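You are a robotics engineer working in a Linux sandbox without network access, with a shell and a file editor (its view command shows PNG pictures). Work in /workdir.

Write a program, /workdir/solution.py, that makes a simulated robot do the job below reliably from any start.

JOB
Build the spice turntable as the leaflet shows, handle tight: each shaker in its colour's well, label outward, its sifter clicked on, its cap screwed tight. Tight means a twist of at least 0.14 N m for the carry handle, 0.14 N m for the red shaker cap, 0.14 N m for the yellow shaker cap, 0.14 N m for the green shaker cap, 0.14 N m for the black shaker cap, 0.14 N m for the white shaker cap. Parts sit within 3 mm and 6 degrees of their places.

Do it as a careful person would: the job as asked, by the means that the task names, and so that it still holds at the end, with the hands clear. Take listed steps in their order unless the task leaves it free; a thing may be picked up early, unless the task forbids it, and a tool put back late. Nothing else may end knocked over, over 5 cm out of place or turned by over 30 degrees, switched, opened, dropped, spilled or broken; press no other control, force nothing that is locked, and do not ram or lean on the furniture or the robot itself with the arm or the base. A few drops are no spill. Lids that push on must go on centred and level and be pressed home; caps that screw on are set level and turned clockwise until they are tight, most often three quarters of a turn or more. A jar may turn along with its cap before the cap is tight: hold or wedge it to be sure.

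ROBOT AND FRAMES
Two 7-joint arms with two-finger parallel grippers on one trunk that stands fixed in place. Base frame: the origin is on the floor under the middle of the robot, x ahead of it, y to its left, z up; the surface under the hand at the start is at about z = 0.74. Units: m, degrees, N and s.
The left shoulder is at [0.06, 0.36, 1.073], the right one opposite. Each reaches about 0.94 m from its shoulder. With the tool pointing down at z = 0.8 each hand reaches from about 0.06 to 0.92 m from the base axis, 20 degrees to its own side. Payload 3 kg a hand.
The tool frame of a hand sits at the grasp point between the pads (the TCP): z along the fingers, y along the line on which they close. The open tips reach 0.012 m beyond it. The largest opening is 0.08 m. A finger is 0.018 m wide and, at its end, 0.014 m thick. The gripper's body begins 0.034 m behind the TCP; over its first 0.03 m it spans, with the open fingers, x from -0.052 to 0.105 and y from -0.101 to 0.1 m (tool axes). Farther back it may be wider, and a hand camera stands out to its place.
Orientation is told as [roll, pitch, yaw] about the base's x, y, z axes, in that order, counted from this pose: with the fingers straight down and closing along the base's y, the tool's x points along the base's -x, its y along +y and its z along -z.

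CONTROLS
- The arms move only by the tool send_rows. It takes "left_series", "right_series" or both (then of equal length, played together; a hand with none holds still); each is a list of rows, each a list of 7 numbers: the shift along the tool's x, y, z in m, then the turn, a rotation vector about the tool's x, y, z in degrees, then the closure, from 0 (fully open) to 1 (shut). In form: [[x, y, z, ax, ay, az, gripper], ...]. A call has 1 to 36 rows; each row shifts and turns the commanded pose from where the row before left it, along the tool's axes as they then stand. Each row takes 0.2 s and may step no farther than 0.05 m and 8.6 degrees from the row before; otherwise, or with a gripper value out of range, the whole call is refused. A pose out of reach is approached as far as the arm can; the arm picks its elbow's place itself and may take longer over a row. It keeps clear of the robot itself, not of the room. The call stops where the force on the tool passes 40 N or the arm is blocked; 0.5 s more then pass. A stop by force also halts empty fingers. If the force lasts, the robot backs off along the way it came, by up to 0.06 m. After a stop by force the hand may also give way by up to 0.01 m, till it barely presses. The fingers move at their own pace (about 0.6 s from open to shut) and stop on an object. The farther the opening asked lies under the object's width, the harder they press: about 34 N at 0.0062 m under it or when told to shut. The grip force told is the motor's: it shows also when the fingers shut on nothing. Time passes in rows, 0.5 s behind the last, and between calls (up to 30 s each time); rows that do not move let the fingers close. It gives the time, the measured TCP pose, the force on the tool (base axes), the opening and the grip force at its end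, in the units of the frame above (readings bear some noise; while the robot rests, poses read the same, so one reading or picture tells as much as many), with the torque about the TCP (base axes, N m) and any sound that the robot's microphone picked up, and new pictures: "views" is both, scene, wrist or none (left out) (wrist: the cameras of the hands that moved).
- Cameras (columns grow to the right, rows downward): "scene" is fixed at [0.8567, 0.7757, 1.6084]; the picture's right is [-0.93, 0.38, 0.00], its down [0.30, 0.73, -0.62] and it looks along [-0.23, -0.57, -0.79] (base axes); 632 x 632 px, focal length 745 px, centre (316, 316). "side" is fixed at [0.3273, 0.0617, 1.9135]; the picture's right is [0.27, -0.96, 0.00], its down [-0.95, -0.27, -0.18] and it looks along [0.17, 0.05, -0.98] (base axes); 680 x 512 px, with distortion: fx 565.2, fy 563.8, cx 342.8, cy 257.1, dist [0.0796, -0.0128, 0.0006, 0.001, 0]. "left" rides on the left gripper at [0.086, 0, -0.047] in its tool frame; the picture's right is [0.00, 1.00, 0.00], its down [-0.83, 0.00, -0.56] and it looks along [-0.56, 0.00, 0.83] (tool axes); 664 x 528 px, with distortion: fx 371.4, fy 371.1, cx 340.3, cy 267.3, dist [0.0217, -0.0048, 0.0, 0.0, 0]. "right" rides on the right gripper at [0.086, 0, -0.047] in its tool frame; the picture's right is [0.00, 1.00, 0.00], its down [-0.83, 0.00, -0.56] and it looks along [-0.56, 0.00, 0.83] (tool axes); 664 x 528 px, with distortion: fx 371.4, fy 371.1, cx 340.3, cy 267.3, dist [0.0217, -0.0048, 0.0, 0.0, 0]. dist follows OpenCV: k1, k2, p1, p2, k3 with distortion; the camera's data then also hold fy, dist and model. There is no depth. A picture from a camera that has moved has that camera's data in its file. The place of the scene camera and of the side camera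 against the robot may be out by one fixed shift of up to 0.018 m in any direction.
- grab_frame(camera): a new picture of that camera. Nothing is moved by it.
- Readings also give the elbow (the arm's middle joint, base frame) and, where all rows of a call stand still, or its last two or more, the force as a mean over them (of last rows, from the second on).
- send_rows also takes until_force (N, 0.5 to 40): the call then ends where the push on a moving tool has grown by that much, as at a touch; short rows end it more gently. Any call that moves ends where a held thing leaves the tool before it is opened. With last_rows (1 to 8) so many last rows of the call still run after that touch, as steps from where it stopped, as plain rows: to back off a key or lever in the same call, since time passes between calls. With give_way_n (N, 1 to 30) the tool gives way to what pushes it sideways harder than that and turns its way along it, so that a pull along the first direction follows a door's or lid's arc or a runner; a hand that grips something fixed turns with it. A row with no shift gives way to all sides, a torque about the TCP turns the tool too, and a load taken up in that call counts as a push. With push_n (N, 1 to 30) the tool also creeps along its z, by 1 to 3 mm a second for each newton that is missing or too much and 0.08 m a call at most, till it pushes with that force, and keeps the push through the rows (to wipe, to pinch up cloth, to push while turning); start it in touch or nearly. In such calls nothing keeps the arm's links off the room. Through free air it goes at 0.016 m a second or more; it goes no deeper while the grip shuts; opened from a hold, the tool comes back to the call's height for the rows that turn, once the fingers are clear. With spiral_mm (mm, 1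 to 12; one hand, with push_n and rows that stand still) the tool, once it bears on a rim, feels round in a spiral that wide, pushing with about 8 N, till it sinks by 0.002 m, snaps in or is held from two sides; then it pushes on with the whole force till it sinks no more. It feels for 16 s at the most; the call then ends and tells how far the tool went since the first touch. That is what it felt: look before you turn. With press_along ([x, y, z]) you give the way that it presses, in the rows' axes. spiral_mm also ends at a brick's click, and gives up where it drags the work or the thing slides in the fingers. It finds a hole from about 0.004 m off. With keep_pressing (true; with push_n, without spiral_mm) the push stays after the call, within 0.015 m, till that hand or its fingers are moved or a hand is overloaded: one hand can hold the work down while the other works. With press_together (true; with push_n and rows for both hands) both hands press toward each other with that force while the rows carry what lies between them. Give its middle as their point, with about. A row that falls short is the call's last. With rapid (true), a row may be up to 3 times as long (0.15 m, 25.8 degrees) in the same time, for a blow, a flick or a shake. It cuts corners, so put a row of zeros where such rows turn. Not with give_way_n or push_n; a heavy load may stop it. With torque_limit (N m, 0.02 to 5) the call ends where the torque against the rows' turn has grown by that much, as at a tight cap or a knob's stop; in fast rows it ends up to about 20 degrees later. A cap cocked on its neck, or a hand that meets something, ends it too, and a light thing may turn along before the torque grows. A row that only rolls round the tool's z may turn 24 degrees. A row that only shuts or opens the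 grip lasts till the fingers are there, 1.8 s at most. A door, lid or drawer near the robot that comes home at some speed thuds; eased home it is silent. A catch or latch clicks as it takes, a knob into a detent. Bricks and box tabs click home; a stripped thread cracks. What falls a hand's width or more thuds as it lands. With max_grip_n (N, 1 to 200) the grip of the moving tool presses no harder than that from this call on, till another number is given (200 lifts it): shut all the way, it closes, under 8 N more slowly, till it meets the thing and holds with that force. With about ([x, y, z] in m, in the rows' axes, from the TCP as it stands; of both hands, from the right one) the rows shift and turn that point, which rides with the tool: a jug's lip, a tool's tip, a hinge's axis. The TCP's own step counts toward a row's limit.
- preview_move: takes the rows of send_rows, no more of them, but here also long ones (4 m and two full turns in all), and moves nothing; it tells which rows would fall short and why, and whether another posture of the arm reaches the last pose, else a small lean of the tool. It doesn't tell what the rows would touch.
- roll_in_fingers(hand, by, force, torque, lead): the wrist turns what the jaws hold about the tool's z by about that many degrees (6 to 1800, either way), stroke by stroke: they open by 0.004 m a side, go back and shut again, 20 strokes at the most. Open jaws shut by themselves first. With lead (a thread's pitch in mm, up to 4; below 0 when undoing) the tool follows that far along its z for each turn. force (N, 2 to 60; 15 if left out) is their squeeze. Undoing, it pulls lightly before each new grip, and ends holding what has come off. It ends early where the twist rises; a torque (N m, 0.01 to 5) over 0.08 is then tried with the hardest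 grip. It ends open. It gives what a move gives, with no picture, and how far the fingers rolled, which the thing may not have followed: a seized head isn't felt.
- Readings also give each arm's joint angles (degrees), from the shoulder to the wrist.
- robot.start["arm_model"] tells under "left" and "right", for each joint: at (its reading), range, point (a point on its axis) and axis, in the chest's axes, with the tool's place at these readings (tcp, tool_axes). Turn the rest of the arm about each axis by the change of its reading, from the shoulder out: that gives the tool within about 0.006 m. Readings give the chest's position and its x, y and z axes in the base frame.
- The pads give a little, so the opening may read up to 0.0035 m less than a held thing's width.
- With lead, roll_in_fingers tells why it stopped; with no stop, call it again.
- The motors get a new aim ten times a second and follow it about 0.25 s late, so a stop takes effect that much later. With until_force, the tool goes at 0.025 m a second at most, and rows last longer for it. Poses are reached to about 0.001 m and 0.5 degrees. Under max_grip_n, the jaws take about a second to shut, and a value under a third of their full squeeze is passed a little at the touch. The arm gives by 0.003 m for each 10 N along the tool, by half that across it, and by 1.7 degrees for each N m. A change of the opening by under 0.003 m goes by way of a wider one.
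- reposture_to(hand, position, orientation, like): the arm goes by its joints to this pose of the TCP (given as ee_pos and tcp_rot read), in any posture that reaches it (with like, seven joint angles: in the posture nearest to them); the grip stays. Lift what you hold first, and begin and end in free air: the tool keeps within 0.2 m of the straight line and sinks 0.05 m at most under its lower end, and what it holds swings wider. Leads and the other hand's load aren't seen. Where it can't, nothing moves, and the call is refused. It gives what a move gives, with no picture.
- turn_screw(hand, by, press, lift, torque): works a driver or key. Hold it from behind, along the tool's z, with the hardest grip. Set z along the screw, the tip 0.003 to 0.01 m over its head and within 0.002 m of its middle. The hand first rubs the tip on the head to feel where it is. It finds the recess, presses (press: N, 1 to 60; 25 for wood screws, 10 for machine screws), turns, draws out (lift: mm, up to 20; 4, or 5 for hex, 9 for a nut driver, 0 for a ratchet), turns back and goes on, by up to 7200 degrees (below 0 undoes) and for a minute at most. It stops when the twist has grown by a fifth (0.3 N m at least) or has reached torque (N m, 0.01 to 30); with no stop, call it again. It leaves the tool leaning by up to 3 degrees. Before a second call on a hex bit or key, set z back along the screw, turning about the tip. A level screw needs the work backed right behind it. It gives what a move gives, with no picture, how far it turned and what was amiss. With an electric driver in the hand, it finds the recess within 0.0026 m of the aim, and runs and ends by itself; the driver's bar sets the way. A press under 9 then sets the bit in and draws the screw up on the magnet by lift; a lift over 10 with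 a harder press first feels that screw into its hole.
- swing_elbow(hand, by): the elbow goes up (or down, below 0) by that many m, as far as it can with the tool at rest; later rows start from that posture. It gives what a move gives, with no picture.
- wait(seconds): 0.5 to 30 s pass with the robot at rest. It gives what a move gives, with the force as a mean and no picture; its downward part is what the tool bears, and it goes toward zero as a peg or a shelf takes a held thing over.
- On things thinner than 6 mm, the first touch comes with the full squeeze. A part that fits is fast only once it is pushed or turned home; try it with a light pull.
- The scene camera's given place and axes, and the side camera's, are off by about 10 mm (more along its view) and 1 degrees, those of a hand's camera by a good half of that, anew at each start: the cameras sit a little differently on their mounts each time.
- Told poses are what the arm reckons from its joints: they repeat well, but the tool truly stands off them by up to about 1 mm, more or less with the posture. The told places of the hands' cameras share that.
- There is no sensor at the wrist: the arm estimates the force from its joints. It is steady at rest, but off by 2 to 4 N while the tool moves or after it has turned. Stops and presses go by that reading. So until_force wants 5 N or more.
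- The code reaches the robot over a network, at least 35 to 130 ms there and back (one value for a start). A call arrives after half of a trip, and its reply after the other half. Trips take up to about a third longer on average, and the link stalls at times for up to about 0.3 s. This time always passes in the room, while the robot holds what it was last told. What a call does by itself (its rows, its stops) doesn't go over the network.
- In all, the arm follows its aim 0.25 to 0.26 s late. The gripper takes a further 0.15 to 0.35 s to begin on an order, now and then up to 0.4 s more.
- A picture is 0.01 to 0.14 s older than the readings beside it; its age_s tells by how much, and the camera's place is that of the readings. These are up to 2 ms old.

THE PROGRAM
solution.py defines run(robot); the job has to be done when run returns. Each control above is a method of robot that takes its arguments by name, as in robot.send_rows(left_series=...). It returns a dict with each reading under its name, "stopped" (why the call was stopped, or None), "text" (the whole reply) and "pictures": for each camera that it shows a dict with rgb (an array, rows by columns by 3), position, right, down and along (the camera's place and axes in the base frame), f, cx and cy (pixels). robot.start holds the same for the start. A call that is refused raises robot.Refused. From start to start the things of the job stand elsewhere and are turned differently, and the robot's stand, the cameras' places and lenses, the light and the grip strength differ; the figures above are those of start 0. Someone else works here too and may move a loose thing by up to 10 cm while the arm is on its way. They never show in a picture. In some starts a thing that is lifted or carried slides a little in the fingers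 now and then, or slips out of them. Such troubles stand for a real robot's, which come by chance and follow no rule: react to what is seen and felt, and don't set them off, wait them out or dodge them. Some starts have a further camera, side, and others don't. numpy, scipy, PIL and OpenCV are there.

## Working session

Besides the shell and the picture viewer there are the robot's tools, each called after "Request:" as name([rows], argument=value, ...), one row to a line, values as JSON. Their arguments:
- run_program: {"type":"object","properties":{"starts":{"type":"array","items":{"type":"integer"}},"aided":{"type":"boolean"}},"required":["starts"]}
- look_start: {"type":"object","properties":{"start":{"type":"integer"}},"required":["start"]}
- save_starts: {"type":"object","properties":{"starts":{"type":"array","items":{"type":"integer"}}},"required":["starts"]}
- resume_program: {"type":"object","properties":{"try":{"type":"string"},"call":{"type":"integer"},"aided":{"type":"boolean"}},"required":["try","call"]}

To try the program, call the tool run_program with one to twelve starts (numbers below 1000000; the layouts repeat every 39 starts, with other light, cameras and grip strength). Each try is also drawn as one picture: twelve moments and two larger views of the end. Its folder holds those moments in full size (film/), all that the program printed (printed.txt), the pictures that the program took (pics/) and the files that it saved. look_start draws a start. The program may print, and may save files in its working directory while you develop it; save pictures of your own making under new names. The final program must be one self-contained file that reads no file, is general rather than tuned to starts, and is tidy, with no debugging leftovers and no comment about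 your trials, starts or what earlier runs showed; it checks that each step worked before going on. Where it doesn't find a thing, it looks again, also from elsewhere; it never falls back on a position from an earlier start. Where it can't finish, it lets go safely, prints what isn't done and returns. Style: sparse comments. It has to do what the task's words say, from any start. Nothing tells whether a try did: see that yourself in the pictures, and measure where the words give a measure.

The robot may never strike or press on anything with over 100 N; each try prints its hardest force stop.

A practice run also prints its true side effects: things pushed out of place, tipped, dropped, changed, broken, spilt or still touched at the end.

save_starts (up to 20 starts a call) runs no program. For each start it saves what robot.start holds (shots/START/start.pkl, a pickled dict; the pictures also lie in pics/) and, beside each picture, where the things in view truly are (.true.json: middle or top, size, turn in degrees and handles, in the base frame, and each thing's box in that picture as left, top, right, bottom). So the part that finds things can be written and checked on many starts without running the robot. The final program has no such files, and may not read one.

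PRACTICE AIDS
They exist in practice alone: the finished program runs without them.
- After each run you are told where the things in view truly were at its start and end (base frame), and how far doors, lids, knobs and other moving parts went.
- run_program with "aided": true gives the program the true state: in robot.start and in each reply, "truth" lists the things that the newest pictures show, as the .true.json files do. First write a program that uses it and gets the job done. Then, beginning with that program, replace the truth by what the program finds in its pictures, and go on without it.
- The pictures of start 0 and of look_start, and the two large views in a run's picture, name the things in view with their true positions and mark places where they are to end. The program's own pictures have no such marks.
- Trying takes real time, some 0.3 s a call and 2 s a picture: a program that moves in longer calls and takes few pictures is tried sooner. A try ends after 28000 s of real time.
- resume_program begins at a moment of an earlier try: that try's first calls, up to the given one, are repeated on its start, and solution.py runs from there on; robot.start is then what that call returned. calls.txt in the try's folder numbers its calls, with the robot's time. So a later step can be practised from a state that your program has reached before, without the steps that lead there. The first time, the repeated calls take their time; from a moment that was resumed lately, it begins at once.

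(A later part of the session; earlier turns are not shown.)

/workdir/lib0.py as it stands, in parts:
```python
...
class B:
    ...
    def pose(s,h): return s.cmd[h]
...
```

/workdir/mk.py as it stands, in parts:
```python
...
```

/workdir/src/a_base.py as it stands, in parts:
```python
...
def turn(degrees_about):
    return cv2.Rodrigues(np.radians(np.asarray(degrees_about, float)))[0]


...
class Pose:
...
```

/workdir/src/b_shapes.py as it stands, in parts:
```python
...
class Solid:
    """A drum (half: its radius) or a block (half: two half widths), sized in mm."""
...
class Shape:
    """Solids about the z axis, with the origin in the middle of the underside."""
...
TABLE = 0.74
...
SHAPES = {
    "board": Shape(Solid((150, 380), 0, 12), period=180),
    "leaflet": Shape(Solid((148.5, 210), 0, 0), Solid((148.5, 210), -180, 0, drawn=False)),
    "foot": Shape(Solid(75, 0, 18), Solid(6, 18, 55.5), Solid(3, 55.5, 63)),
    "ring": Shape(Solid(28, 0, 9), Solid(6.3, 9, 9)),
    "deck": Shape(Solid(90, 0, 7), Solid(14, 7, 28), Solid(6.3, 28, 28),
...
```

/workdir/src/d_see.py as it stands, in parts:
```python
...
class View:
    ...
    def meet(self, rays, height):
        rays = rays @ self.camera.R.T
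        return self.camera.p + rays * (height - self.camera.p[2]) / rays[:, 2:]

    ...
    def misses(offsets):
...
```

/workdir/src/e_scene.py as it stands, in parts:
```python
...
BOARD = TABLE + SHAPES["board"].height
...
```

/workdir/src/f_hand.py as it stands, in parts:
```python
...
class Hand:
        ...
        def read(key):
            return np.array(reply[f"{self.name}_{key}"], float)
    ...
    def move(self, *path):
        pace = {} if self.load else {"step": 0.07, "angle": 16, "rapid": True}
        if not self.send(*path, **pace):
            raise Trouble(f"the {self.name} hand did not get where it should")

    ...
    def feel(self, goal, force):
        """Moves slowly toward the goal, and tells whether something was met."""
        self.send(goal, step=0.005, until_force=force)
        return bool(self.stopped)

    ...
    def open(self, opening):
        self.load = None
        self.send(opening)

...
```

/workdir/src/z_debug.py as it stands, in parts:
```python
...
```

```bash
        best = max((trial(*start) for start in product((0, -3, 3), (0, 3, 6), (0, -6, 6))), key=attrgetter("match"))
        hold = view.tool.inverse() @ best.pose
        log("  hold", thing.name, "expected", mm(hand.hold.p), "change", mm(hold.p - hand.hold.p), Rotation.from_matrix(hold.R @ hand.hold.R.T).as_rotvec(degrees=True).round(1), round(best.match, 2), round(trial(0, 0, 0).match, 2), "true-exp", truth_in(thing, view.tool, hand.hold))  #D
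        if best.match < 0.3:
            raise Trouble(f"the {thing.name} does not sit well in the fingers")
        hand.hold, view.load = hold, best

    def parking(self, hand, thing, hold):
        things = self.scene.others(thing.name)
        for spot in islice(free_spots(self.scene, thing, {hand, self.main}), 12):
            yield from islice(deliveries(hand, thing, hold, any_way_round(spot), things), 2)

    def set_down(self, hand):
        thing = hand.load
        self.check_hold(hand, hand.look())
        for tool in self.parking(hand, thing, hand.hold):
            if hand.can_follow(hand.aim.shifted(Z * 0.05), tool.shifted(Z * 0.15), tool):
                break
        else:
            raise Trouble(f"there is no place to set the {thing.name} down")
        log("set down", thing.name, tool.p.round(3), "swivel", round(hand.swivel(tool)), "lean", lean_of(-tool.axis).round())  #D
        self.travel(hand, tool.shifted(Z * 0.015))
        hand.feel(tool.shifted(-Z * 0.004), 5)
        log("  landed", mm(hand.pose.p - tool.p), hand.force)  #D
        thing.pose = rested(thing.kind, turn(Z * (tool @ hand.hold).yaw), (tool @ hand.hold).p, (tool @ hand.hold).p[2])
        self.let_go(hand)

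    def let_go(self, hand):
        hand.open(min(hand.width + 0.012, FULL_OPENING))
        hand.send(backed_off(hand.aim, 0.05), step=0.025)

    def move_aside(self, thing):
        """Stands the thing upright on a free spot within the main hand's reach."""
        options = grasps(thing, self.hands, self.scene.others(thing.name), 76)
        for grasp in islice(options, 40):
            hand, tool = grasp.hand, grasp.tool
            end = next(self.parking(hand, thing, tool.inverse() @ thing.pose), None)
            if end and hand.can_follow(tool.shifted(Z * 0.15), tool, tool.shifted(Z * 0.1), end.shifted(Z * 0.15), end):
                self.pick(thing, grasp)
                self.set_down(hand)
                return
        raise Trouble(f"there is no way to take hold of the {thing.name}")


E
cat > src/i_build.py <<'E'
# ---------------------------------------------------------------- the job

# for each kind: how high it sits on its base, and how far it slides on from first touch
SEATS = {"ring": (0.018, 0.045), "deck": (0.027, 0.036), "shaker": (0.007, 0.018),
         "sifter": (0.076, 0.006), "cap": (-0.0025, 0.0115), "handle": (0.032, 0.004)}


class Builder(Worker):
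    def base_of(self, thing):
        return self.scene[{"ring": "foot", "deck": "foot", "shaker": "deck", "handle": "deck",
                           "sifter": f"{thing.colour} shaker", "cap": f"{thing.colour} sifter"}[thing.kind]]

    def seat(self, thing):
        base = self.base_of(thing).pose
        if thing.kind == "shaker":
            base = base @ WELLS[thing.colour]
        return base @ Pose(Z * SEATS[thing.kind][0])

    def delivery(self, thing, hold):
        seat, base = self.seat(thing), self.base_of(thing)
        seats = [seat] if thing.kind == "shaker" else any_way_round(seat)
        things = self.scene.others(thing.name, base.name, f"{thing.colour} shaker")
        swivel = 130.0 if thing.kind in ("cap", "handle") else 20.0 * self.main.side
        return next(deliveries(self.main, thing, hold, seats, things, swivel), None)

    def fetch(self, name):
        """Gets the thing into the main hand, held so that it can go to its seat."""
        for _ in range(4):
            thing = self.scene[name]
            skew = 16 if thing.kind in ("ring", "deck") else 0
            for grasp in islice(grasps(thing, [self.main], self.scene.others(name), skew), 12):
                if thing.kind == "shaker" and not thing.labelled:
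                    self.find_label(thing)
                    if not thing.labelled:
                        break
                if self.delivery(thing, grasp.tool.inverse() @ thing.pose) \
                        and self.main.can_follow(grasp.tool.shifted(Z * 0.1), grasp.tool):
                    return self.pick(thing, grasp)
            self.move_aside(thing)
        raise Trouble(f"the {name} could not be taken up")

    def measure_base(self, base, views):
        before = base.pose
        load = self.main.load
        others = [thing for thing in self.scene.others(base.name) if thing is not load]
        seen = fit(Thing(base.kind, before), views, (3, 3, 0.1, 0.01, 0.01, 3), others, (9, 6, 4, 3, 2, 2))
        log("  base", base.name, mm(seen.pose.p - before.p), round(wrap(seen.pose.yaw - before.yaw), 1), round(seen.match, 2), len(views))  #D
        if seen.match < 0.3:
            raise Trouble(f"the {base.name} is not where it was")
        base.pose, base.match = seen.pose, seen.match
        report("  base", base)  #D
        if base.kind == "deck":
            for name in self.mounted:
                if self.scene[name].colour:
                    self.scene[name].pose = base.pose @ before.inverse() @ self.scene[name].pose

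    def insert(self, thing):
        hand, base, slide = self.main, self.base_of(thing), SEATS[thing.kind][1]
        tool = self.delivery(thing, hand.hold)
        if tool is None:
            raise Trouble(f"the seat of the {thing.name} is out of reach")
        views = [] if thing.kind == "deck" else self.steep_view(hand, tool, slide + 0.06)
        self.travel(hand, tool.shifted(Z * (slide + 0.025)))
        views.append(hand.look())
        self.check_hold(hand, views[-1])
        if thing.colour:
            self.measure_base(self.scene["deck"], views)
        if thing.kind not in ("deck", "shaker"):
            self.measure_base(base, views)
        seat = self.seat(thing)
        if thing.kind != "shaker":
            seat = seat.spun((tool @ hand.hold).yaw - seat.yaw)
        tool = seat @ hand.hold.inverse()
        for shift in [0 * X] + list(toward(np.arange(0, 360, 60.0)) * 0.0015):
            goal = tool.shifted(tool.R @ shift)
            hand.move(goal.shifted(Z * (slide + 0.004)))
            hand.settle(goal.shifted(Z * (slide + 0.004)))
            log("  above", mm(hand.pose.p - goal.p))  #D
            hand.feel(hand.aim.shifted(-Z * (slide + 0.01)), 6)
            log("  down", mm(hand.pose.p - goal.p), hand.force, heard(hand))  #D
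            if hand.pose.p[2] < goal.p[2] + min(slide / 2, 0.004):
                thing.pose = seat
                return
        raise Trouble(f"the {thing.name} did not go on")

    def screw(self, thing, pitch, strokes):
        hand, grip = self.main, GRIPS[thing.kind]
        axis = hand.pose @ hand.hold
        for stroke in range(strokes):
            count = int((hand.swivel(hand.pose) + 140) / 15)
            rows = [[0, 0, 0, 0, 0, 15, 1]] * count
            start = hand.pose
            hand.note(self.robot.send_rows(**{hand.name + "_series": rows}, push_n=4, torque_limit=0.3,
                                           max_grip_n=18 if thing.kind == "cap" else 28))
            wound, end, stopped = hand.torque[2], hand.pose, hand.stopped
            log("  stroke", round(hand.swivel(start) - hand.swivel(end)), mm(end.p - start.p), stopped[:40], hand.force, heard(hand))  #D
            hand.aim = hand.pose
            hand.open(grip.width + 0.012)
            twist = wound - hand.torque[2]
            log("  twist", round(twist, 2), wound, mm(hand.pose.p - end.p))  #D
            hand.aim = hand.pose
            if abs(twist) > 0.2:
                thing.pose = thing.pose.shifted(-Z * (0.005 if thing.kind == "cap" else 0.004))
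                return
            goal = Pose(at(axis.p, end.p[2]), tool_axes(hand.easy_yaw(axis.p) + 135))
            hand.move(goal)
            hand.settle(goal)
            hand.shut(18 if thing.kind == "cap" else 28)
        raise Trouble(f"the {thing.name} did not get tight")

    def install(self, name):
        hand = self.main
        self.fetch(name)
        thing = hand.load
        self.insert(thing)
        self.mounted.append(name)
        if thing.kind in ("cap", "handle"):
            self.screw(thing, 0.003, 5 if thing.kind == "cap" else 9)
        self.let_go(hand)
        views = [hand.look()]
        seen = fit(Thing(thing.kind, thing.pose, thing.colour), views, LEVEL, self.scene.others(name))
        report(f"  placed {mm(seen.pose.p - thing.pose.p)}", seen)  #D
        if thing.kind == "deck":
            self.measure_base(thing, self.circle(hand, thing.middle, 2))

    def stretch(self, point):
        return np.linalg.norm(self.main.wrist(Pose(at(point, TABLE + 0.13), DOWN)) - self.main.shoulder)

    def spin_deck(self, colours):
        """Turns the deck by a seated shaker, to bring the wells of these colours within reach."""
        hand, deck = self.main, self.scene["deck"]

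        def turned(pose, angle):
            return deck.pose.spun(angle) @ deck.pose.inverse() @ pose

        def cost(angle):
            wells = [turned(deck.pose @ WELLS[colour], angle).p for colour in colours]
            return sum(max(self.stretch(well) - 0.675, 0) for well in wells) + abs(angle) * 1e-5

        shakers = [self.scene[name] for name in self.mounted if name.endswith("shaker")]
        for angle, shaker, side in product(sorted(range(-170, 171, 10), key=cost), shakers, range(0, 360, 90)):
            hold = Pose(Z * 0.062, tool_axes(side))
            arc = np.linspace(0, angle, abs(angle) // 5 + 1)
            tools = [turned(shaker.pose @ hold, step) for step in arc]
            if (all(hand.reaches(tool, 0.008) for tool in tools)
                    and all(room(hand, tool, 0.054, self.scene.others(*self.mounted)) > 0.005 for tool in tools[::2])):
                break
        else:
            raise Trouble("the deck cannot be turned")
        log("spin", angle, shaker.name, side)  #D
        views = self.steep_view(hand, tools[0], 0.1)
        self.travel(hand, tools[0].shifted(Z * 0.055), 0.054)
        views.append(hand.look())
        self.measure_base(deck, views)
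        start = self.seat(shaker) @ hold
        if hand.feel(start, 9):
            raise Trouble(f"the fingers met something beside the {shaker.name}")
        hand.shut(15)
        hand.send(*(turned(start, step) for step in arc[1:]))
        log("  spun", hand.force, hand.torque)  #D
        self.let_go(hand)
        for thing in [self.scene[name] for name in self.mounted if self.scene[name].colour] + [deck]:
            thing.pose = turned(thing.pose, angle)
        self.measure_base(deck, self.steep_view(hand, hand.aim, 0.05) or [hand.look()])

    def clear_round_foot(self):
        """Moves away the parts that the finished turntable would hem in."""
        ghost = Thing("turntable", self.scene["foot"].pose)
        for name in PARTS[3:]:
            thing = self.scene.things.get(name)
            if thing and apart(thing.middle, ghost.middle) < 0.2:
                free = next(grasps(thing, self.hands, self.scene.others(name) + [ghost], 76 if thing.pose.tilt > 60 else 20), None)
                if free is None or ghost.distance(thing.skin).min() < 0.008:
                    self.attempt(lambda: self.move_aside(self.scene[name]))

    def attempt(self, step):
        for _ in range(4):
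            try:
                step()
                return True
            except Trouble as trouble:
                log("TROUBLE", trouble)  #D
                self.recover()
        return False

    def recover(self):
        for hand in self.hands:
            thing = hand.load
            if thing and hand.width > GRIPS[thing.kind].width / 4:
                hand.send(hand.aim.shifted(Z * 0.05), step=0.02)
                self.set_down(hand)
            elif thing:
                hand.open(FULL_OPENING)
                del self.scene.things[thing.name]
                self.search(hand.pose.p)
            elif hand.pose.p[2] < TABLE + 0.2:
                self.let_go(hand)

    def build(self):
        if not restore(self):  #D
            self.survey()
            self.clear_round_foot()
        for kind in SEATS:
            names = [name for name in PARTS if name.endswith(kind) and name not in self.mounted]
            while names:
                checkpoint(self)  #D
                names.sort(key=lambda name: self.stretch(self.seat(self.scene[name]).p))
                if kind in COLOURED and self.stretch(self.seat(self.scene[names[0]]).p) > 0.695:
                    self.attempt(lambda: self.spin_deck([name.split()[0] for name in names]))
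                    names.sort(key=lambda name: self.stretch(self.seat(self.scene[name]).p))
                name = names.pop(0)
                if not self.attempt(lambda: self.install(name)):
                    raise Trouble(f"the {name} could not be fitted")


def run(robot):
    robot = Logged(robot)  #D
    builder = Builder(robot)
    try:
        builder.build()
    except Trouble as trouble:
        print("Stopped:", trouble)
    for hand in builder.hands:
        builder.travel(hand, hand.rest)
    print("Not done:", [name for name in PARTS[1:] if name not in builder.mounted])
    log("END")  #D
E
cat > src/z_debug.py <<'E'


import pickle, time, os
_D = dict(truth={}, calls=0, t=0.0, t0=time.time(), cpu=0)
np.set_printoptions(suppress=True, linewidth=200)
_N = {'turntable foot':'foot','bearing ring':'ring','turntable deck':'deck','chili shaker':'red shaker','mustard shaker':'yellow shaker','dill shaker':'green shaker','pepper shaker':'black shaker','garlic shaker':'white shaker','carry handle':'handle'}
class Logged:
    def __init__(s, r): s.r = r; s.start = r.start; s.Refused = r.Refused
    def __getattr__(s, n):
        def f(**k):
            _D['calls'] += 1; r = getattr(s.r, n)(**k); _D['t'] = r.get('time_s', _D['t'])
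            if n == 'preview_move' and 'every row is in reach' not in r['text']: log('   preview', r['text'][:150].replace('\n', ' '))
            h = [l for l in r['text'].split('\n') if 'heard' in l and 'snap' not in l]
            if h: log('   HEARD', h)
            return r
        return f
def mm(v): return '[' + ' '.join('%.1f' % (x * 1000) for x in v) + ']'
def log(*a):
    with open('log.txt', 'a') as f: print('%d %.0f' % (_D['calls'], _D['t']), *a, file=f)
    if a[0] == 'END': print('sim', _D['t'], 'real', round(time.time() - _D['t0']), 'cpu', round(time.process_time()), 'calls', _D['calls'])
def seen(reply, hand):
    _D['truth'].update({_N.get(t['name'], t['name'].replace('shaker cap', 'cap')): t for t in reply.get('truth', [])})
    with open('views.pkl', 'ab') as f: pickle.dump(dict(call=_D['calls'], hand=hand.name, tool=(hand.pose.p, hand.pose.R), width=hand.width, load=hand.load and (hand.load.name, hand.hold.p, hand.hold.R), truth=dict(_D['truth']), pic={k: v for k, v in reply['pictures'][hand.name].items() if k != 'rgb'}), f)
def report(tag, k):
    t = _D['truth'].get(k.name)
    log(tag, k.name, k.middle.round(3), 'tilt %.0f match %.2f' % (k.pose.tilt, k.match), *(('err', mm(k.middle - t['centre']), 'tilt', t['tilt'], 'dyaw %.0f' % (wrap(k.pose.yaw - t['yaw'] + 90) * (k.shape.period > 0))) if t else ()))
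def truth_in(k, tool, hold):
    t = _D['truth'].get(k.name)
    return t and (mm(tool.into(np.array(t['centre'])) - hold.out(Z * k.shape.height / 2)), t['tilt'])
def heard(hand): return [l for l in hand.text.split('\n') if 'heard' in l]
def checkpoint(b):
    st = dict(things={n: (k.kind, k.colour, k.pose.p, k.pose.R, k.labelled) for n, k in b.scene.things.items()}, mounted=list(b.mounted), hands=[(h.mount.p, h.mount.R, h.cast) for h in b.hands], main=b.hands.index(b.main), calls=_D['calls'])
    pickle.dump(st, open('state_%d.pkl' % _D['calls'], 'wb')); log('checkpoint')
def restore(b):
    if not RESUME: return False
    st = pickle.load(open(RESUME, 'rb')); _D['calls'] = st['calls']; b.mounted = st['mounted']; b.main = b.hands[st['main']]
    for n, (kind, c, p, R, l) in st['things'].items(): b.scene.things[n] = Thing(kind, Pose(p, R), c); b.scene[n].labelled = l
    for h, (p, R, c) in zip(b.hands, st['hands']): h.mount = Pose(p, R); h.cast = c
    return True
E
sed -i 's/        self.match = 0.0/        self.match, self.labelled = 0.0, False/' src/b_shapes.py
python3 - <<'E'
s=open('/workdir/src/a_base.py').read()
s=s.replace('''try it again."""
''','''try it again."""


class Moved(Trouble):
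    """A thing was not where it had been seen."""
''')
open('/workdir/src/a_base.py','w').write(s)
E
cat > mk.py <<'E'
import glob,sys
a=sys.argv[1:]
s=''.join(open(f).read() for f in sorted(glob.glob('/workdir/src/[a-y]_*.py')))
if a==['final']: s=''.join(l for l in s.splitlines(True) if not l.rstrip().endswith('#D'))
else: s+=open('/workdir/src/z_debug.py').read()+'RESUME = %r\n'%('/workdir/runs/%s/state_%s.pkl'%tuple(a) if a else None)
open('/workdir/solution.py','w').write(s); compile(s,'s','exec'); print(len(s.splitlines()),'lines')
E
sed -i 's/s.cast=np.zeros(3)/s.cast=np.zeros(3); s.load=None/' dev.py; sed -i 's/        seen(reply, self)  #D/        keep(reply, self)  #D/' src/f_hand.py; sed -i 's/^def seen(reply/def keep(reply/' src/z_debug.py; python3 mk.py
```

```text
1414 lines
```

Request:
run_program(starts=[11], aided=true)

```text
start 11: the program crashed; ended at 165 s after 125 calls; force stops 0; side effects: none; picture: runs/014_start11/film.png
truly, at the start (base frame, m): turntable foot middle [0.69, 0.17, 0.784], turned -90.0 degrees; bearing ring middle [0.74, 0.305, 0.756], turned -90.0 degrees; turntable deck middle [0.618, 0.476, 0.766], turned 121.0 degrees; chili shaker middle [0.574, 0.085, 0.793], turned 88.0 degrees; mustard shaker middle [0.454, 0.284, 0.781], turned 83.0 degrees; dill shaker middle [0.629, -0.015, 0.793], turned -12.0 degrees; pepper shaker middle [0.552, 0.181, 0.793], turned -76.0 degrees; garlic shaker middle [0.742, -0.018, 0.793], turned 70.0 degrees; red sifter middle [0.655, -0.215, 0.754], turned 92.0 degrees; red shaker cap middle [0.743, -0.27, 0.75], turned 165.0 degrees; yellow sifter middle [0.607, -0.094, 0.756], turned 46.0 degrees; yellow shaker cap middle [0.454, 0.032, 0.75], turned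 -89.0 degrees; green sifter middle [0.579, -0.254, 0.744], turned 173.0 degrees; green shaker cap middle [0.559, -0.002, 0.762], turned 97.0 degrees; black sifter middle [0.894, -0.099, 0.744], turned 30.0 degrees; black shaker cap middle [0.477, -0.182, 0.757], turned -122.0 degrees
truly, at the end (base frame, m): turntable foot middle [0.69, 0.17, 0.784], turned -90.0 degrees; bearing ring middle [0.74, 0.305, 0.756], turned -90.0 degrees; turntable deck middle [0.618, 0.476, 0.766], turned 121.0 degrees; chili shaker middle [0.574, 0.085, 0.793], turned 88.0 degrees; mustard shaker middle [0.454, 0.284, 0.781], turned 83.0 degrees; dill shaker middle [0.629, -0.015, 0.793], turned -12.0 degrees; pepper shaker middle [0.552, 0.181, 0.793], turned -76.0 degrees; garlic shaker middle [0.742, -0.018, 0.793], turned 70.0 degrees; red sifter middle [0.655, -0.215, 0.754], turned 92.0 degrees; red shaker cap middle [0.743, -0.27, 0.75], turned 165.0 degrees; yellow sifter middle [0.607, -0.094, 0.756], turned 46.0 degrees; yellow shaker cap middle [0.454, 0.032, 0.75], turned -89.0 degrees; green sifter middle [0.579, -0.254, 0.744], turned 173.0 degrees; green shaker cap middle [0.559, -0.002, 0.762], turned 97.0 degrees; black sifter middle [0.894, -0.099, 0.744], turned 30.0 degrees; black shaker cap middle [0.477, -0.182, 0.757], turned -122.0 degrees
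Traceback (most recent call last):
  File "solution.py", line 1368, in run
    builder.build()
    ~~~~~~~~~~~~~^^
  File "solution.py", line 1350, in build
    self.clear_round_foot()
    ~~~~~~~~~~~~~~~~~~~~~^^
  File "solution.py", line 1316, in clear_round_foot
    ghost = Thing("turntable", self.scene["foot"].pose)
  File "solution.py", line 232, in __init__
    self.kind, self.shape, self.pose, self.colour = kind, SHAPES[kind], pose, colour
                                                          ~~~~~~^^^^^^
KeyError: 'turntable'
```

```bash
cd /workdir && cat runs/014_start11/log.txt | cut -c1-170; sed -n '1,14p' runs/014_start11/calls.txt | cut -c1-150; wc -l src/*; grep -n "^class \|^def " solution.py | wc -l
```

```text
38 38    stop left  [2.9 -1.1 0.2] [-0.2 -0.2  0.4] [-0.2 -3.4  4.6]
42 41    stop left  [-0.4 2.3 2.3] [ 0.1  0.2 -0.3] [ 0.5 -1.9  1.9]
49 47 mount [5.1 -6.1 6.4] [-1.02  0.11  0.29] 23
49 47 mount [-0.6 -2.8 7.0] [-1.07  0.12 -0.04] 23
87 114 review ['yellow sifter', 'green sifter', 'handle', 'red cap']
87 114 refound handle [0.616 0.28  0.797] tilt 0 match 0.43
125 165 review ['yellow sifter', 'green sifter', 'red cap', 'yellow cap', 'black cap']
125 165 refound yellow cap [0.451 0.032 0.742] tilt 1 match 0.46 err [-3.4 -0.0 -8.1] tilt 0 dyaw 0
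125 165 refound red cap [ 0.743 -0.268  0.738] tilt 2 match 0.64 err [0.1 2.1 -12.0] tilt 0 dyaw -0
125 165 refound black cap [ 0.472 -0.182  0.749] tilt 0 match 0.37 err [-4.8 0.5 -7.6] tilt 23 dyaw -0
125 165 refound green sifter [ 0.578 -0.251  0.738] tilt 1 match 0.43 err [-0.7 2.6 -6.0] tilt 0 dyaw -0
125 165 found board [0.637 0.177 0.746] tilt 0 match 0.33
125 165 found leaflet [0.898 0.188 0.859] tilt 55 match 0.56
125 165 found deck [0.618 0.476 0.753] tilt 0 match 0.51 err [0.4 0.1 -12.8] tilt 0 dyaw 0
125 165 found ring [ 0.762 -0.182  0.74 ] tilt 5 match 0.45 err [22.3 -486.8 -15.6] tilt 0 dyaw 0
125 165 found green cap [ 0.559 -0.002  0.75 ] tilt 0 match 0.45 err [0.3 0.1 -12.0] tilt 0 dyaw -0
125 165 found white cap [ 0.805 -0.097  0.751] tilt 18 match 0.46
125 165 found black sifter [ 0.891 -0.097  0.738] tilt 4 match 0.52 err [-3.2 1.6 -5.9] tilt 0 dyaw 0
125 165 found white sifter [ 0.772 -0.049  0.744] tilt 0 match 0.62
125 165 found yellow shaker [0.451 0.284 0.781] tilt 0 match 0.44 err [-2.7 0.3 -0.4] tilt 0 dyaw 91
125 165 found white shaker [ 0.742 -0.016  0.781] tilt 0 match 0.43 err [-0.2 2.1 -12.0] tilt 0 dyaw 90
125 165 found foot [0.69  0.171 0.771] tilt 0 match 0.42 err [-0.0 0.6 -12.7] tilt 0 dyaw -0
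125 165 found red sifter [ 0.656 -0.211  0.739] tilt 11 match 0.41 err [0.9 3.6 -15.2] tilt 39 dyaw -0
125 165 found green shaker [ 0.629 -0.014  0.781] tilt 0 match 0.39 err [0.1 0.9 -12.1] tilt 0 dyaw -176
125 165 found black shaker [0.552 0.182 0.781] tilt 0 match 0.37 err [0.2 1.3 -11.8] tilt 0 dyaw 179
125 165 found red shaker [0.574 0.086 0.781] tilt 0 match 0.35 err [-0.1 0.6 -12.4] tilt 0 dyaw 0
125 165 found handle [0.616 0.28  0.797] tilt 0 match 0.43
125 165 found red cap [ 0.743 -0.268  0.738] tilt 2 match 0.64 err [0.1 2.1 -12.0] tilt 0 dyaw -0
125 165 found yellow cap [0.451 0.032 0.742] tilt 1 match 0.46 err [-3.4 -0.0 -8.1] tilt 0 dyaw 0
125 165 found green sifter [ 0.578 -0.251  0.738] tilt 1 match 0.43 err [-0.7 2.6 -6.0] tilt 0 dyaw -0
125 165 found black cap [ 0.472 -0.182  0.749] tilt 0 match 0.37 err [-4.8 0.5 -7.6] tilt 23 dyaw -0
125 165 label yellow shaker [0.    nan 0.04 0.01]
125 165 label white shaker [-0.  0. nan nan]
125 165 label green shaker [0.   0.01  nan  nan]
125 165 label black shaker [0.02 0.01  nan 0.  ]
125 165 label red shaker [0.17 0.    nan 0.  ]
1 1.6 s send_rows
2 3.8 s send_rows
3 4.9 s send_rows
4 5.0 s grab_frame
5 6.4 s send_rows
6 6.5 s grab_frame
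7 8.6 s send_rows
8 8.7 s grab_frame
9 9.9 s send_rows
10 9.9 s grab_frame
11 12.1 s send_rows
12 12.2 s grab_frame
13 13.7 s send_rows
14 13.8 s grab_frame
  103 src/a_base.py
  166 src/b_shapes.py
  197 src/d_see.py
  160 src/e_scene.py
  152 src/f_hand.py
  141 src/g_plan.py
  229 src/h_work.py
  226 src/i_build.py
   39 src/z_debug.py
 1413 total
50
```

```bash
cd /workdir && cat > ed.py <<'E'
def sub(f,*pairs):
    import glob
    f=glob.glob(f'/workdir/src/{f}*')[0]; s=open(f).read()
    for a,b in zip(pairs[::2],pairs[1::2]):
        if isinstance(a,tuple):
            i=s.index(a[0]); j=s.index(a[1],i+1) if a[1] else len(s); s=s[:i]+b+s[j:]
        else:
            assert s.count(a)==1,(s.count(a),a); s=s.replace(a,b)
    open(f,'w').write(s)
E
python3 - <<'E'
from ed import sub
sub('d_',"""    def misses(offsets):
        for hand, offset in zip(hands, offsets.reshape(-1, 6)):""","""    def misses(offsets, height=None):
        height = height or top[2] + offsets[-1] * 0.01
        for hand, offset in zip(hands, offsets[:-1].reshape(-1, 6)):""",
"a.meet(rays_a, top[2]) - b.meet(rays_b, top[2]))","a.meet(rays_a, height) - b.meet(rays_b, height))",
("    offsets = np.zeros(6 * len(hands))","class Relief"),'''    offsets = np.zeros(6 * len(hands) + 1)
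    for pixels in (6.0, 1.5):
        offsets = least_squares(misses, offsets, loss="cauchy", f_scale=pixels, xtol=1e-3).x
    height = min((TABLE + 0.018, BOARD + 0.018), key=lambda z: abs(top[2] + offsets[-1] * 0.01 - z))
    log("foot top", top[2] + offsets[-1] * 0.01, offsets.round(2))  #D
    offsets = least_squares(misses, offsets, loss="cauchy", f_scale=0.7, xtol=1e-3, args=(height,)).x
    return int((np.abs(misses(offsets, height)) < 1).sum())


''')
sub('e_','BOARD = TABLE + SHAPES["board"].height\n','')
sub('b_','TABLE = 0.74\n','TABLE = 0.74\nBOARD = TABLE + 0.012\n','''Solid(16, 87, 112, 6)),
''','''Solid(16, 87, 112, 6)),
    "turntable": Shape(Solid(91, 0, 123)),
''')
sub('f_',"""            self.aim = self.pose
        if self.load and""","""            self.aim = self.pose
        else:
            self.aim = self.aim @ Pose(miss.p / 2, turn(spin / 3))
        if self.load and""","""            self.aim = self.pose
            self.move(goal)
""","""            log("    settle", mm(self.pose.p - goal.p))  #D
            self.aim = Pose(self.pose.p, self.aim.R)
            self.move(goal)
""")
sub('h_',"""        hand.aim = hand.pose
        if hand.feel(tool, 9)""","""        if hand.feel(tool, 9)""")
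E
python3 mk.py
```

```text
1421 lines
```

Request:
run_program(starts=[11], aided=true)

```text
start 11: the program ran to its end; ended at 616 s after 782 calls; force stops 2, the hardest at 40 N; side effects: none; picture: runs/015_start11/film.png
truly, at the start (base frame, m): turntable foot middle [0.69, 0.17, 0.784], turned -90.0 degrees; bearing ring middle [0.74, 0.305, 0.756], turned -90.0 degrees; turntable deck middle [0.618, 0.476, 0.766], turned 121.0 degrees; chili shaker middle [0.574, 0.085, 0.793], turned 88.0 degrees; mustard shaker middle [0.454, 0.284, 0.781], turned 83.0 degrees; dill shaker middle [0.629, -0.015, 0.793], turned -12.0 degrees; pepper shaker middle [0.552, 0.181, 0.793], turned -76.0 degrees; garlic shaker middle [0.742, -0.018, 0.793], turned 70.0 degrees; red sifter middle [0.655, -0.215, 0.754], turned 92.0 degrees; red shaker cap middle [0.743, -0.27, 0.75], turned 165.0 degrees; yellow sifter middle [0.607, -0.094, 0.756], turned 46.0 degrees; yellow shaker cap middle [0.454, 0.032, 0.75], turned -89.0 degrees; green sifter middle [0.579, -0.254, 0.744], turned 173.0 degrees; green shaker cap middle [0.559, -0.002, 0.762], turned 97.0 degrees; black sifter middle [0.894, -0.099, 0.744], turned 30.0 degrees; black shaker cap middle [0.477, -0.182, 0.757], turned -122.0 degrees
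truly, at the end (base frame, m): turntable foot middle [0.69, 0.17, 0.784], turned -90.0 degrees; bearing ring middle [0.69, 0.169, 0.774], turned -89.0 degrees; turntable deck middle [0.69, 0.171, 0.793], turned 103.0 degrees; chili shaker middle [0.751, 0.186, 0.827], turned 104.0 degrees; mustard shaker middle [0.695, 0.232, 0.827], turned 177.0 degrees; dill shaker middle [0.633, 0.195, 0.827], turned -112.0 degrees; pepper shaker middle [0.65, 0.123, 0.827], turned -41.0 degrees; garlic shaker middle [0.723, 0.119, 0.827], turned 31.0 degrees; red sifter middle [0.655, -0.215, 0.754], turned 92.0 degrees; red shaker cap middle [0.743, -0.27, 0.75], turned 165.0 degrees; yellow sifter middle [0.607, -0.094, 0.756], turned 45.0 degrees; yellow shaker cap middle [0.454, 0.032, 0.75], turned -89.0 degrees; green sifter middle [0.349, -0.129, 0.744], turned -150.0 degrees; green shaker cap middle [0.559, -0.002, 0.762], turned 97.0 degrees; black sifter middle [0.894, -0.099, 0.744], turned 30.0 degrees; black shaker cap middle [0.476, -0.182, 0.757], turned -122.0 degrees
Stopped: the green sifter could not be fitted
Not done: ['red sifter', 'yellow sifter', 'green sifter', 'black sifter', 'white sifter', 'red cap', 'yellow cap', 'green cap', 'black cap', 'white cap', 'handle']
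sim 615.8 real 826 cpu 69 calls 782
```

```bash
cd /workdir && grep -v 'confirm\|checkpoint\| found \| label ' runs/015_start11/log.txt | cut -c1-190 | head -150
```

```text
38 35    stop left  [3.1 -1.1 -0.9] [-0.2 -0.1  0.4] [ 1.  -2.3  4.1]
49 46 foot top 0.7704318620648518 [ 0.35 -0.4  -0.68 -1.2   0.45  0.35 -0.11  0.09 -0.76 -1.09 -0.    0.09  1.2 ]
49 46 mount [3.5 -4.2 -6.4] [-1.22  0.44  0.35] 23
49 46 mount [-0.3 1.0 -7.6] [-1.07 -0.13  0.06] 23
50 46    preview right hand would fall short: row 4, 5, 6, 7, 8, 9 (row 4: the arm would meet the other arm; short by 0.016 m and 3.0 degrees; another posture of the a
51 46    preview right hand would fall short: row 4, 5, 6, 7, 8, 9 (row 4: the arm would meet the other arm; short by 0.027 m and 4.0 degrees; another posture of the a
52 46    preview right hand would fall short: row 5, 6, 7, 8, 9 (row 5: the arm would meet the other arm; short by 0.112 m and 0.0 degrees; another posture of the arm 
53 46 pick red shaker left tool [0.573 0.085 0.808] swivel -18 lean [ 5. -0.  0.] open 0.058
57 80   seen red shaker [0.574 0.086 0.793] tilt 0 match 0.57 err [-0.4 0.7 0.1] tilt 0 dyaw 1
60 84   shut 0.0418 [-0.0 0.4 0.2] [-1.1 -0.2  1.4]
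62 86   hold red shaker expected [-4.8 -0.1 55.5] change [0.1 0.1 -1.8] [-0.  -2.1  0.8] 0.58 0.58 true-exp ('[0.1 0.3 0.7]', 0)
63 86 set down red shaker [0.349 0.129 0.794] swivel -6 lean [ 7. -0.  0.]
65 91    stop left stopped in row 4 (left hand): the force on the tool changed by as much as was asked; the c [1.2 -0.8 -6.5] [ 0.1 -0.3  0.1] [3.1 1.4 2.8]
65 91   landed [-0.9 0.4 2.6] [3.1 1.4 2.8]
68 93 pick ring left tool [0.739 0.306 0.766] swivel 4 lean [ 0. -0.  0.] open 0.072
72 98   seen ring [0.739 0.306 0.757] tilt 0 match 0.85 err [-1.0 1.4 1.2] tilt 0 dyaw 0
75 102   shut 0.0536 [0.3 -0.2 0.7] [ 0.5 -0.8 -0.5]
80 107   hold ring expected [-0.4 0.0 12.8] change [0.2 0.6 -0.4] [ 0.  -0.4  0.1] 0.82 0.82 true-exp ('[-1.4 -0.4 0.2]', 0)
80 107   base foot [-0.4 0.6 0.0] 0.1 0.71 2
80 107   base foot [0.689 0.171 0.783] tilt 0 match 0.71 err [-1.0 1.4 -1.1] tilt 0 dyaw -0
81 108     settle [-0.3 0.8 0.1]
82 109   above [0.2 -0.0 48.3]
83 112    stop left stopped in row 12 (left hand): the force on the tool changed by as much as was asked; the  [0.1 -0.3 -8.0] [-0.1  0.1  0.1] [-0.2 -0.5  1.8]
83 112   down [-0.1 -0.2 1.7] [-0.2 -0.5  1.8] []
86 114   placed [0.5 -0.7 1.1] ring [0.69  0.171 0.775] tilt 0 match 0.88 err [-0.5 1.7 1.0] tilt 0 dyaw -0
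87 114 pick deck left tool [0.618 0.477 0.776] swivel 4 lean [-0. -0.  0.] open 0.038
91 119   seen deck [0.617 0.477 0.767] tilt 0 match 0.76 err [-1.4 1.2 1.1] tilt 0 dyaw 0
94 122   shut 0.0277 [0.2 -0.0 -0.3] [ 0.  -0.4  1.5]
97 127   hold deck expected [-0.3 -0.0 23.3] change [0.2 0.3 0.4] [ 0.  -0.   0.2] 0.7 0.7 true-exp ('[-1.8 0.4 1.0]', 0)
98 128   above [-0.2 -0.1 40.5]
99 131    stop left stopped in row 10 (left hand): the force on the tool changed by as much as was asked; the  [-0.5 0.2 -6.9] [ 0.  -0.1  0.2] [-1.  -1.4 -3. ]
99 131   down [0.4 -0.3 1.2] [-1.  -1.4 -3. ] []
102 133   placed [0.7 -0.0 1.6] deck [0.69  0.171 0.794] tilt 0 match 0.81 err [-1.3 1.4 1.0] tilt 0 dyaw -1
106 136   base deck [1.2 -0.9 0.2] 0.2 0.7 2
106 136   base deck [0.69  0.17  0.793] tilt 0 match 0.70 err [-0.8 0.5 -0.4] tilt 0 dyaw -1
113 144 pick green shaker left tool [ 0.628 -0.015  0.808] swivel 68 lean [0. 0. 0.] open 0.058
117 146   seen green shaker [ 0.628 -0.014  0.793] tilt 0 match 0.53 err [-1.1 1.4 0.3] tilt 0 dyaw 0
120 151   shut 0.0418 [-0.4 -0.1 0.7] [ 0.7  0.3 -1.9]
125 157   hold green shaker expected [0.3 -0.0 55.5] change [-0.8 -0.0 -2.1] [-0.  -1.3  0.3] 0.64 0.61 true-exp ('[-0.7 0.1 1.2]', 0)
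125 157   base deck [0.3 0.5 0.2] -0.0 0.71 2
125 157   base deck [0.69  0.171 0.793] tilt 0 match 0.71 err [-0.5 0.9 -0.1] tilt 0 dyaw -1
126 158     settle [0.4 0.2 -0.1]
127 159     settle [0.2 0.2 -0.5]
128 160     settle [-0.8 -0.4 -0.0]
129 161   above [0.3 0.3 22.1]
130 163    stop left stopped in row 6 (left hand): the force on the tool changed by as much as was asked; the c [-0.3 0.2 -8.7] [-0.  -0.1 -0.1] [0.9 0.5 2.7]
130 163   down [0.2 -0.3 2.8] [0.9 0.5 2.7] []
133 165   placed [0.5 0.4 0.9] green shaker [0.633 0.192 0.828] tilt 0 match 0.52 err [-0.4 1.2 0.8] tilt 0 dyaw -0
136 168 pick black shaker left tool [0.551 0.182 0.81 ] swivel 79 lean [-0. -0.  0.] open 0.058
140 171   seen black shaker [0.551 0.182 0.793] tilt 0 match 0.54 err [-1.2 1.0 0.5] tilt 0 dyaw 1
143 176   shut 0.0418 [0.4 -0.0 -0.5] [0.6 1.3 0.6]
148 181   hold black shaker expected [-0.5 0.1 57.9] change [-3.2 0.2 3.0] [ 0.  -0.2 -1.5] 0.5 0.41 true-exp ('[-0.2 -0.3 0.1]', 0)
148 181   base deck [-0.8 -0.3 0.3] -0.5 0.64 2
148 181   base deck [0.69  0.171 0.793] tilt 0 match 0.64 err [-1.3 0.7 0.2] tilt 0 dyaw -0
149 182     settle [-0.3 -0.2 -0.3]
150 183     settle [0.6 0.6 0.1]
151 184     settle [-0.3 -1.2 0.3]
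152 184   above [0.0 0.5 21.6]
153 186    stop left stopped in row 6 (left hand): the force on the tool changed by as much as was asked; the c [-0.9 0.2 -3.3] [ 0.  -0.2  0.1] [ 2.2  1.6 -0.4]
153 186   down [0.4 1.1 -2.9] [ 2.2  1.6 -0.4] []
156 189   placed [0.0 1.0 -0.0] black shaker [0.652 0.123 0.827] tilt 0 match 0.48 err [1.5 1.9 0.2] tilt 0 dyaw 2
157 189 pick yellow shaker left tool [0.453 0.284 0.797] swivel -40 lean [-0.  0.  0.] open 0.058
161 193   seen yellow shaker [0.454 0.285 0.782] tilt 0 match 0.58 err [-0.2 1.2 0.7] tilt 0 dyaw 0
164 198   shut 0.0418 [0.2 -0.1 0.3] [ 0.9  1.4 -0.4]
166 200    stop left stopped in row 3 (left hand): the held thing left the tool; the commanded pose is now the  [290.2 44.1 35.2] [-0.6 -0.  94.9] [-0.5  0.6  0.5]
166 200 TROUBLE the yellow shaker slipped out of the fingers
175 209 review ['yellow shaker']
175 209 refound yellow shaker [0.453 0.284 0.781] tilt 0 match 0.57 err [-0.4 0.3 0.3] tilt 0 dyaw 89
180 213 pick yellow shaker left tool [0.453 0.284 0.796] swivel -42 lean [-0.  0.  0.] open 0.058
184 217   seen yellow shaker [0.453 0.285 0.781] tilt 0 match 0.54 err [0.1 0.9 0.3] tilt 0 dyaw 1
187 222   shut 0.0418 [0.1 0.7 -0.2] [-0.5  0.7 -3.4]
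192 228   hold yellow shaker expected [-0.1 0.2 56.4] change [-8.2 -0.3 0.1] [ 0.  -4.7  0.1] 0.46 0.39 true-exp ('[-0.9 0.6 0.4]', 0)
192 228   base deck [-0.9 -0.5 0.4] -1.5 0.68 2
192 228   base deck [0.689 0.17  0.794] tilt 0 match 0.68 err [-1.1 1.2 0.5] tilt 0 dyaw -1
193 229     settle [-0.6 -0.2 -0.0]
194 230     settle [0.2 0.5 -0.6]
195 230     settle [0.6 -0.3 0.6]
196 231   above [0.6 -0.2 22.1]
197 232    stop left stopped in row 3 (left hand): the force on the tool changed by as much as was asked; the c [1.3 0.1 -21.5] [ 0.   0.1 -0.2] [-1.2 -1.2  0.3]
197 232   down [0.8 -0.0 15.6] [-1.2 -1.2  0.3] []
198 233     settle [-0.9 -0.4 -0.7]
199 234   above [-0.1 -0.1 21.8]
200 236    stop left stopped in row 4 (left hand): the force on the tool changed by as much as was asked; the c [1.5 0.0 -21.7] [-0.1 -0.2  0.2] [-1.1  0.6  0.6]
200 236   down [0.2 -0.0 15.6] [-1.1  0.6  0.6] []
201 236     settle [-0.4 0.0 -0.8]
202 237     settle [-0.3 0.2 -0.2]
203 238     settle [0.5 -0.4 0.5]
204 238   above [-0.1 0.1 22.2]
205 240    stop left stopped in row 3 (left hand): the force on the tool changed by as much as was asked; the c [1.4 0.2 -21.2] [0.1 0.1 0.2] [ 0.7  2.9 -0.4]
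205 240   down [0.3 0.3 15.3] [ 0.7  2.9 -0.4] []
206 241     settle [-0.2 0.5 -0.2]
207 241     settle [-0.1 0.3 -0.1]
208 242     settle [0.2 -0.8 -0.2]
209 243   above [-0.1 -0.8 21.8]
210 244    stop left stopped in row 3 (left hand): the force on the tool changed by as much as was asked; the c [2.1 0.6 -21.3] [ 0.2 -0.1  0.2] [-2.  -1.2 -0.2]
210 244   down [-0.4 0.3 15.3] [-2.  -1.2 -0.2] []
211 245   above [0.3 -0.1 22.0]
212 246    stop left stopped in row 3 (left hand): the force on the tool changed by as much as was asked; the c [1.9 -0.2 -21.5] [-0.1  0.1 -0.2] [0.  1.1 1.9]
212 246   down [-0.0 -0.2 15.6] [0.  1.1 1.9] []
213 247     settle [0.2 -0.3 -1.1]
214 248     settle [0.2 -0.5 0.9]
215 248     settle [-0.6 0.6 -0.3]
216 249   above [0.0 -0.5 22.3]
217 250    stop left stopped in row 3 (left hand): the force on the tool changed by as much as was asked; the c [1.4 -0.1 -21.5] [ 0.  -0.1  0. ] [ 0.1 -1.8 -1.3]
217 250   down [0.3 -0.3 15.7] [ 0.1 -1.8 -1.3] []
218 251     settle [-0.3 -0.2 -0.6]
219 252     settle [0.6 0.3 0.1]
220 253     settle [-0.3 0.7 -0.4]
221 254   above [0.2 -0.7 22.3]
222 255    stop left stopped in row 4 (left hand): the force on the tool changed by as much as was asked; the c [1.4 -0.5 -21.3] [-0.   0.2 -0. ] [ 0.4  0.1 -0.8]
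222 255   down [0.4 -0.8 15.5] [ 0.4  0.1 -0.8] []
222 255 TROUBLE the yellow shaker did not go on
224 256   hold yellow shaker expected [-8.3 -0.1 56.5] change [2.3 -0.5 -0.0] [ 0.   4.  -0.3] 0.5 0.44 true-exp ('[3.5 0.2 0.1]', 5)
225 256 set down yellow shaker [0.426 0.355 0.797] swivel 0 lean [0. 1. 0.]
227 261    stop left stopped in row 4 (left hand): the force on the tool changed by as much as was asked; the c [-0.1 -0.0 -4.1] [ 0.  -0.2  0.1] [-1.8 -1.8  1.3]
227 261   landed [0.1 -0.1 0.1] [-1.8 -1.8  1.3]
230 263 pick yellow shaker left tool [0.429 0.351 0.796] swivel 1 lean [0. 0. 0.] open 0.058
240 271 review ['yellow shaker']
240 271 refound yellow shaker [0.427 0.355 0.782] tilt 0 match 0.63 err [-0.3 0.2 0.6] tilt 0 dyaw -0
240 271 TROUBLE the yellow shaker has moved
245 279 pick yellow shaker left tool [0.427 0.355 0.797] swivel 0 lean [ 0. -0.  0.] open 0.058
249 282   seen yellow shaker [0.427 0.356 0.782] tilt 0 match 0.62 err [-0.3 1.0 0.7] tilt 0 dyaw -0
252 286   shut 0.0418 [-0.1 -0.1 -0.1] [ 0.8  2.1 -2.9]
257 292   hold yellow shaker expected [0.1 -0.1 56.1] change [3.8 -0.0 -0.5] [ 0.  -0.7  1.1] 0.52 0.51 true-exp ('[-1.2 0.2 0.5]', 0)
257 292   base deck [-0.2 0.1 0.4] 0.1 0.66 2
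257 292   base deck [0.689 0.17  0.794] tilt 0 match 0.66 err [-1.3 1.2 0.9] tilt 1 dyaw -0
258 293     settle [0.1 -0.3 -0.2]
259 294     settle [-0.2 0.5 -0.4]
260 295     settle [0.4 -0.5 0.5]
261 296   above [-0.2 0.4 21.7]
262 297    stop left stopped in row 4 (left hand): the force on the tool changed by as much as was asked; the c [0.3 -0.2 -19.8] [ 0.  -0.1 -0. ] [ 0.5  1.7 -0.8]
262 297   down [-0.2 -0.1 13.6] [ 0.5  1.7 -0.8] []
263 298     settle [-0.1 0.5 -0.7]
264 298     settle [-0.3 -0.7 0.1]
265 299     settle [0.1 0.9 -0.6]
266 300   above [-0.2 -0.6 22.1]
267 302    stop left stopped in row 6 (left hand): the force on the tool changed by as much as was asked; the c [-0.3 0.2 -6.3] [-0.1 -0.1 -0. ] [-1.8  0.3  1.5]
267 302   down [0.2 -0.2 0.3] [-1.8  0.3  1.5] []
270 304   placed [1.1 0.6 0.2] yellow shaker [0.694 0.233 0.828] tilt 0 match 0.60 err [-2.5 0.7 1.1] tilt 0 dyaw 0
279 313    preview right hand would fall short: row 4, 5, 6, 7, 8, 9 (row 4: the arm would meet the other arm; short by 0.133 m and 18.0 degrees; another posture of the 
280 313 pick white shaker left tool [ 0.741 -0.017  0.808] swivel -36 lean [-0. -0.  0.] open 0.058
284 316   seen white shaker [ 0.742 -0.017  0.793] tilt 0 match 0.51 err [0.0 1.2 0.4] tilt 0 dyaw 90
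287 321   shut 0.0418 [-0.5 0.4 0.3] [-2.1  0.1 -0.3]
289 322   hold white shaker expected [0.5 0.1 55.7] change [0.9 -0.0 -2.3] [ 0.1  1.  -0.3] 0.55 0.48 true-exp ('[-1.6 0.4 0.5]', 0)
290 322 set down white shaker [ 0.349 -0.07   0.793] swivel -4 lean [-1.  0.  0.]
292 328    stop left stopped in row 4 (left hand): the force on the tool changed by as much as was asked; the c [0.6 0.4 -7.4] [-0.   0.1  0.1] [-0.4  0.3 -0.5]
292 328   landed [0.6 0.6 3.4] [-0.4  0.3 -0.5]
297 333 pick white shaker left tool [ 0.349 -0.069  0.796] swivel -4 lean [0. 0. 0.] open 0.058
301 337   seen white shaker [ 0.349 -0.07   0.781] tilt 0 match 0.53 err [-0.5 0.8 0.3] tilt 0 dyaw -0
304 341   shut 0.0418 [-0.2 0.4 -0.3] [-1.1 -2.3 -0.4]
```

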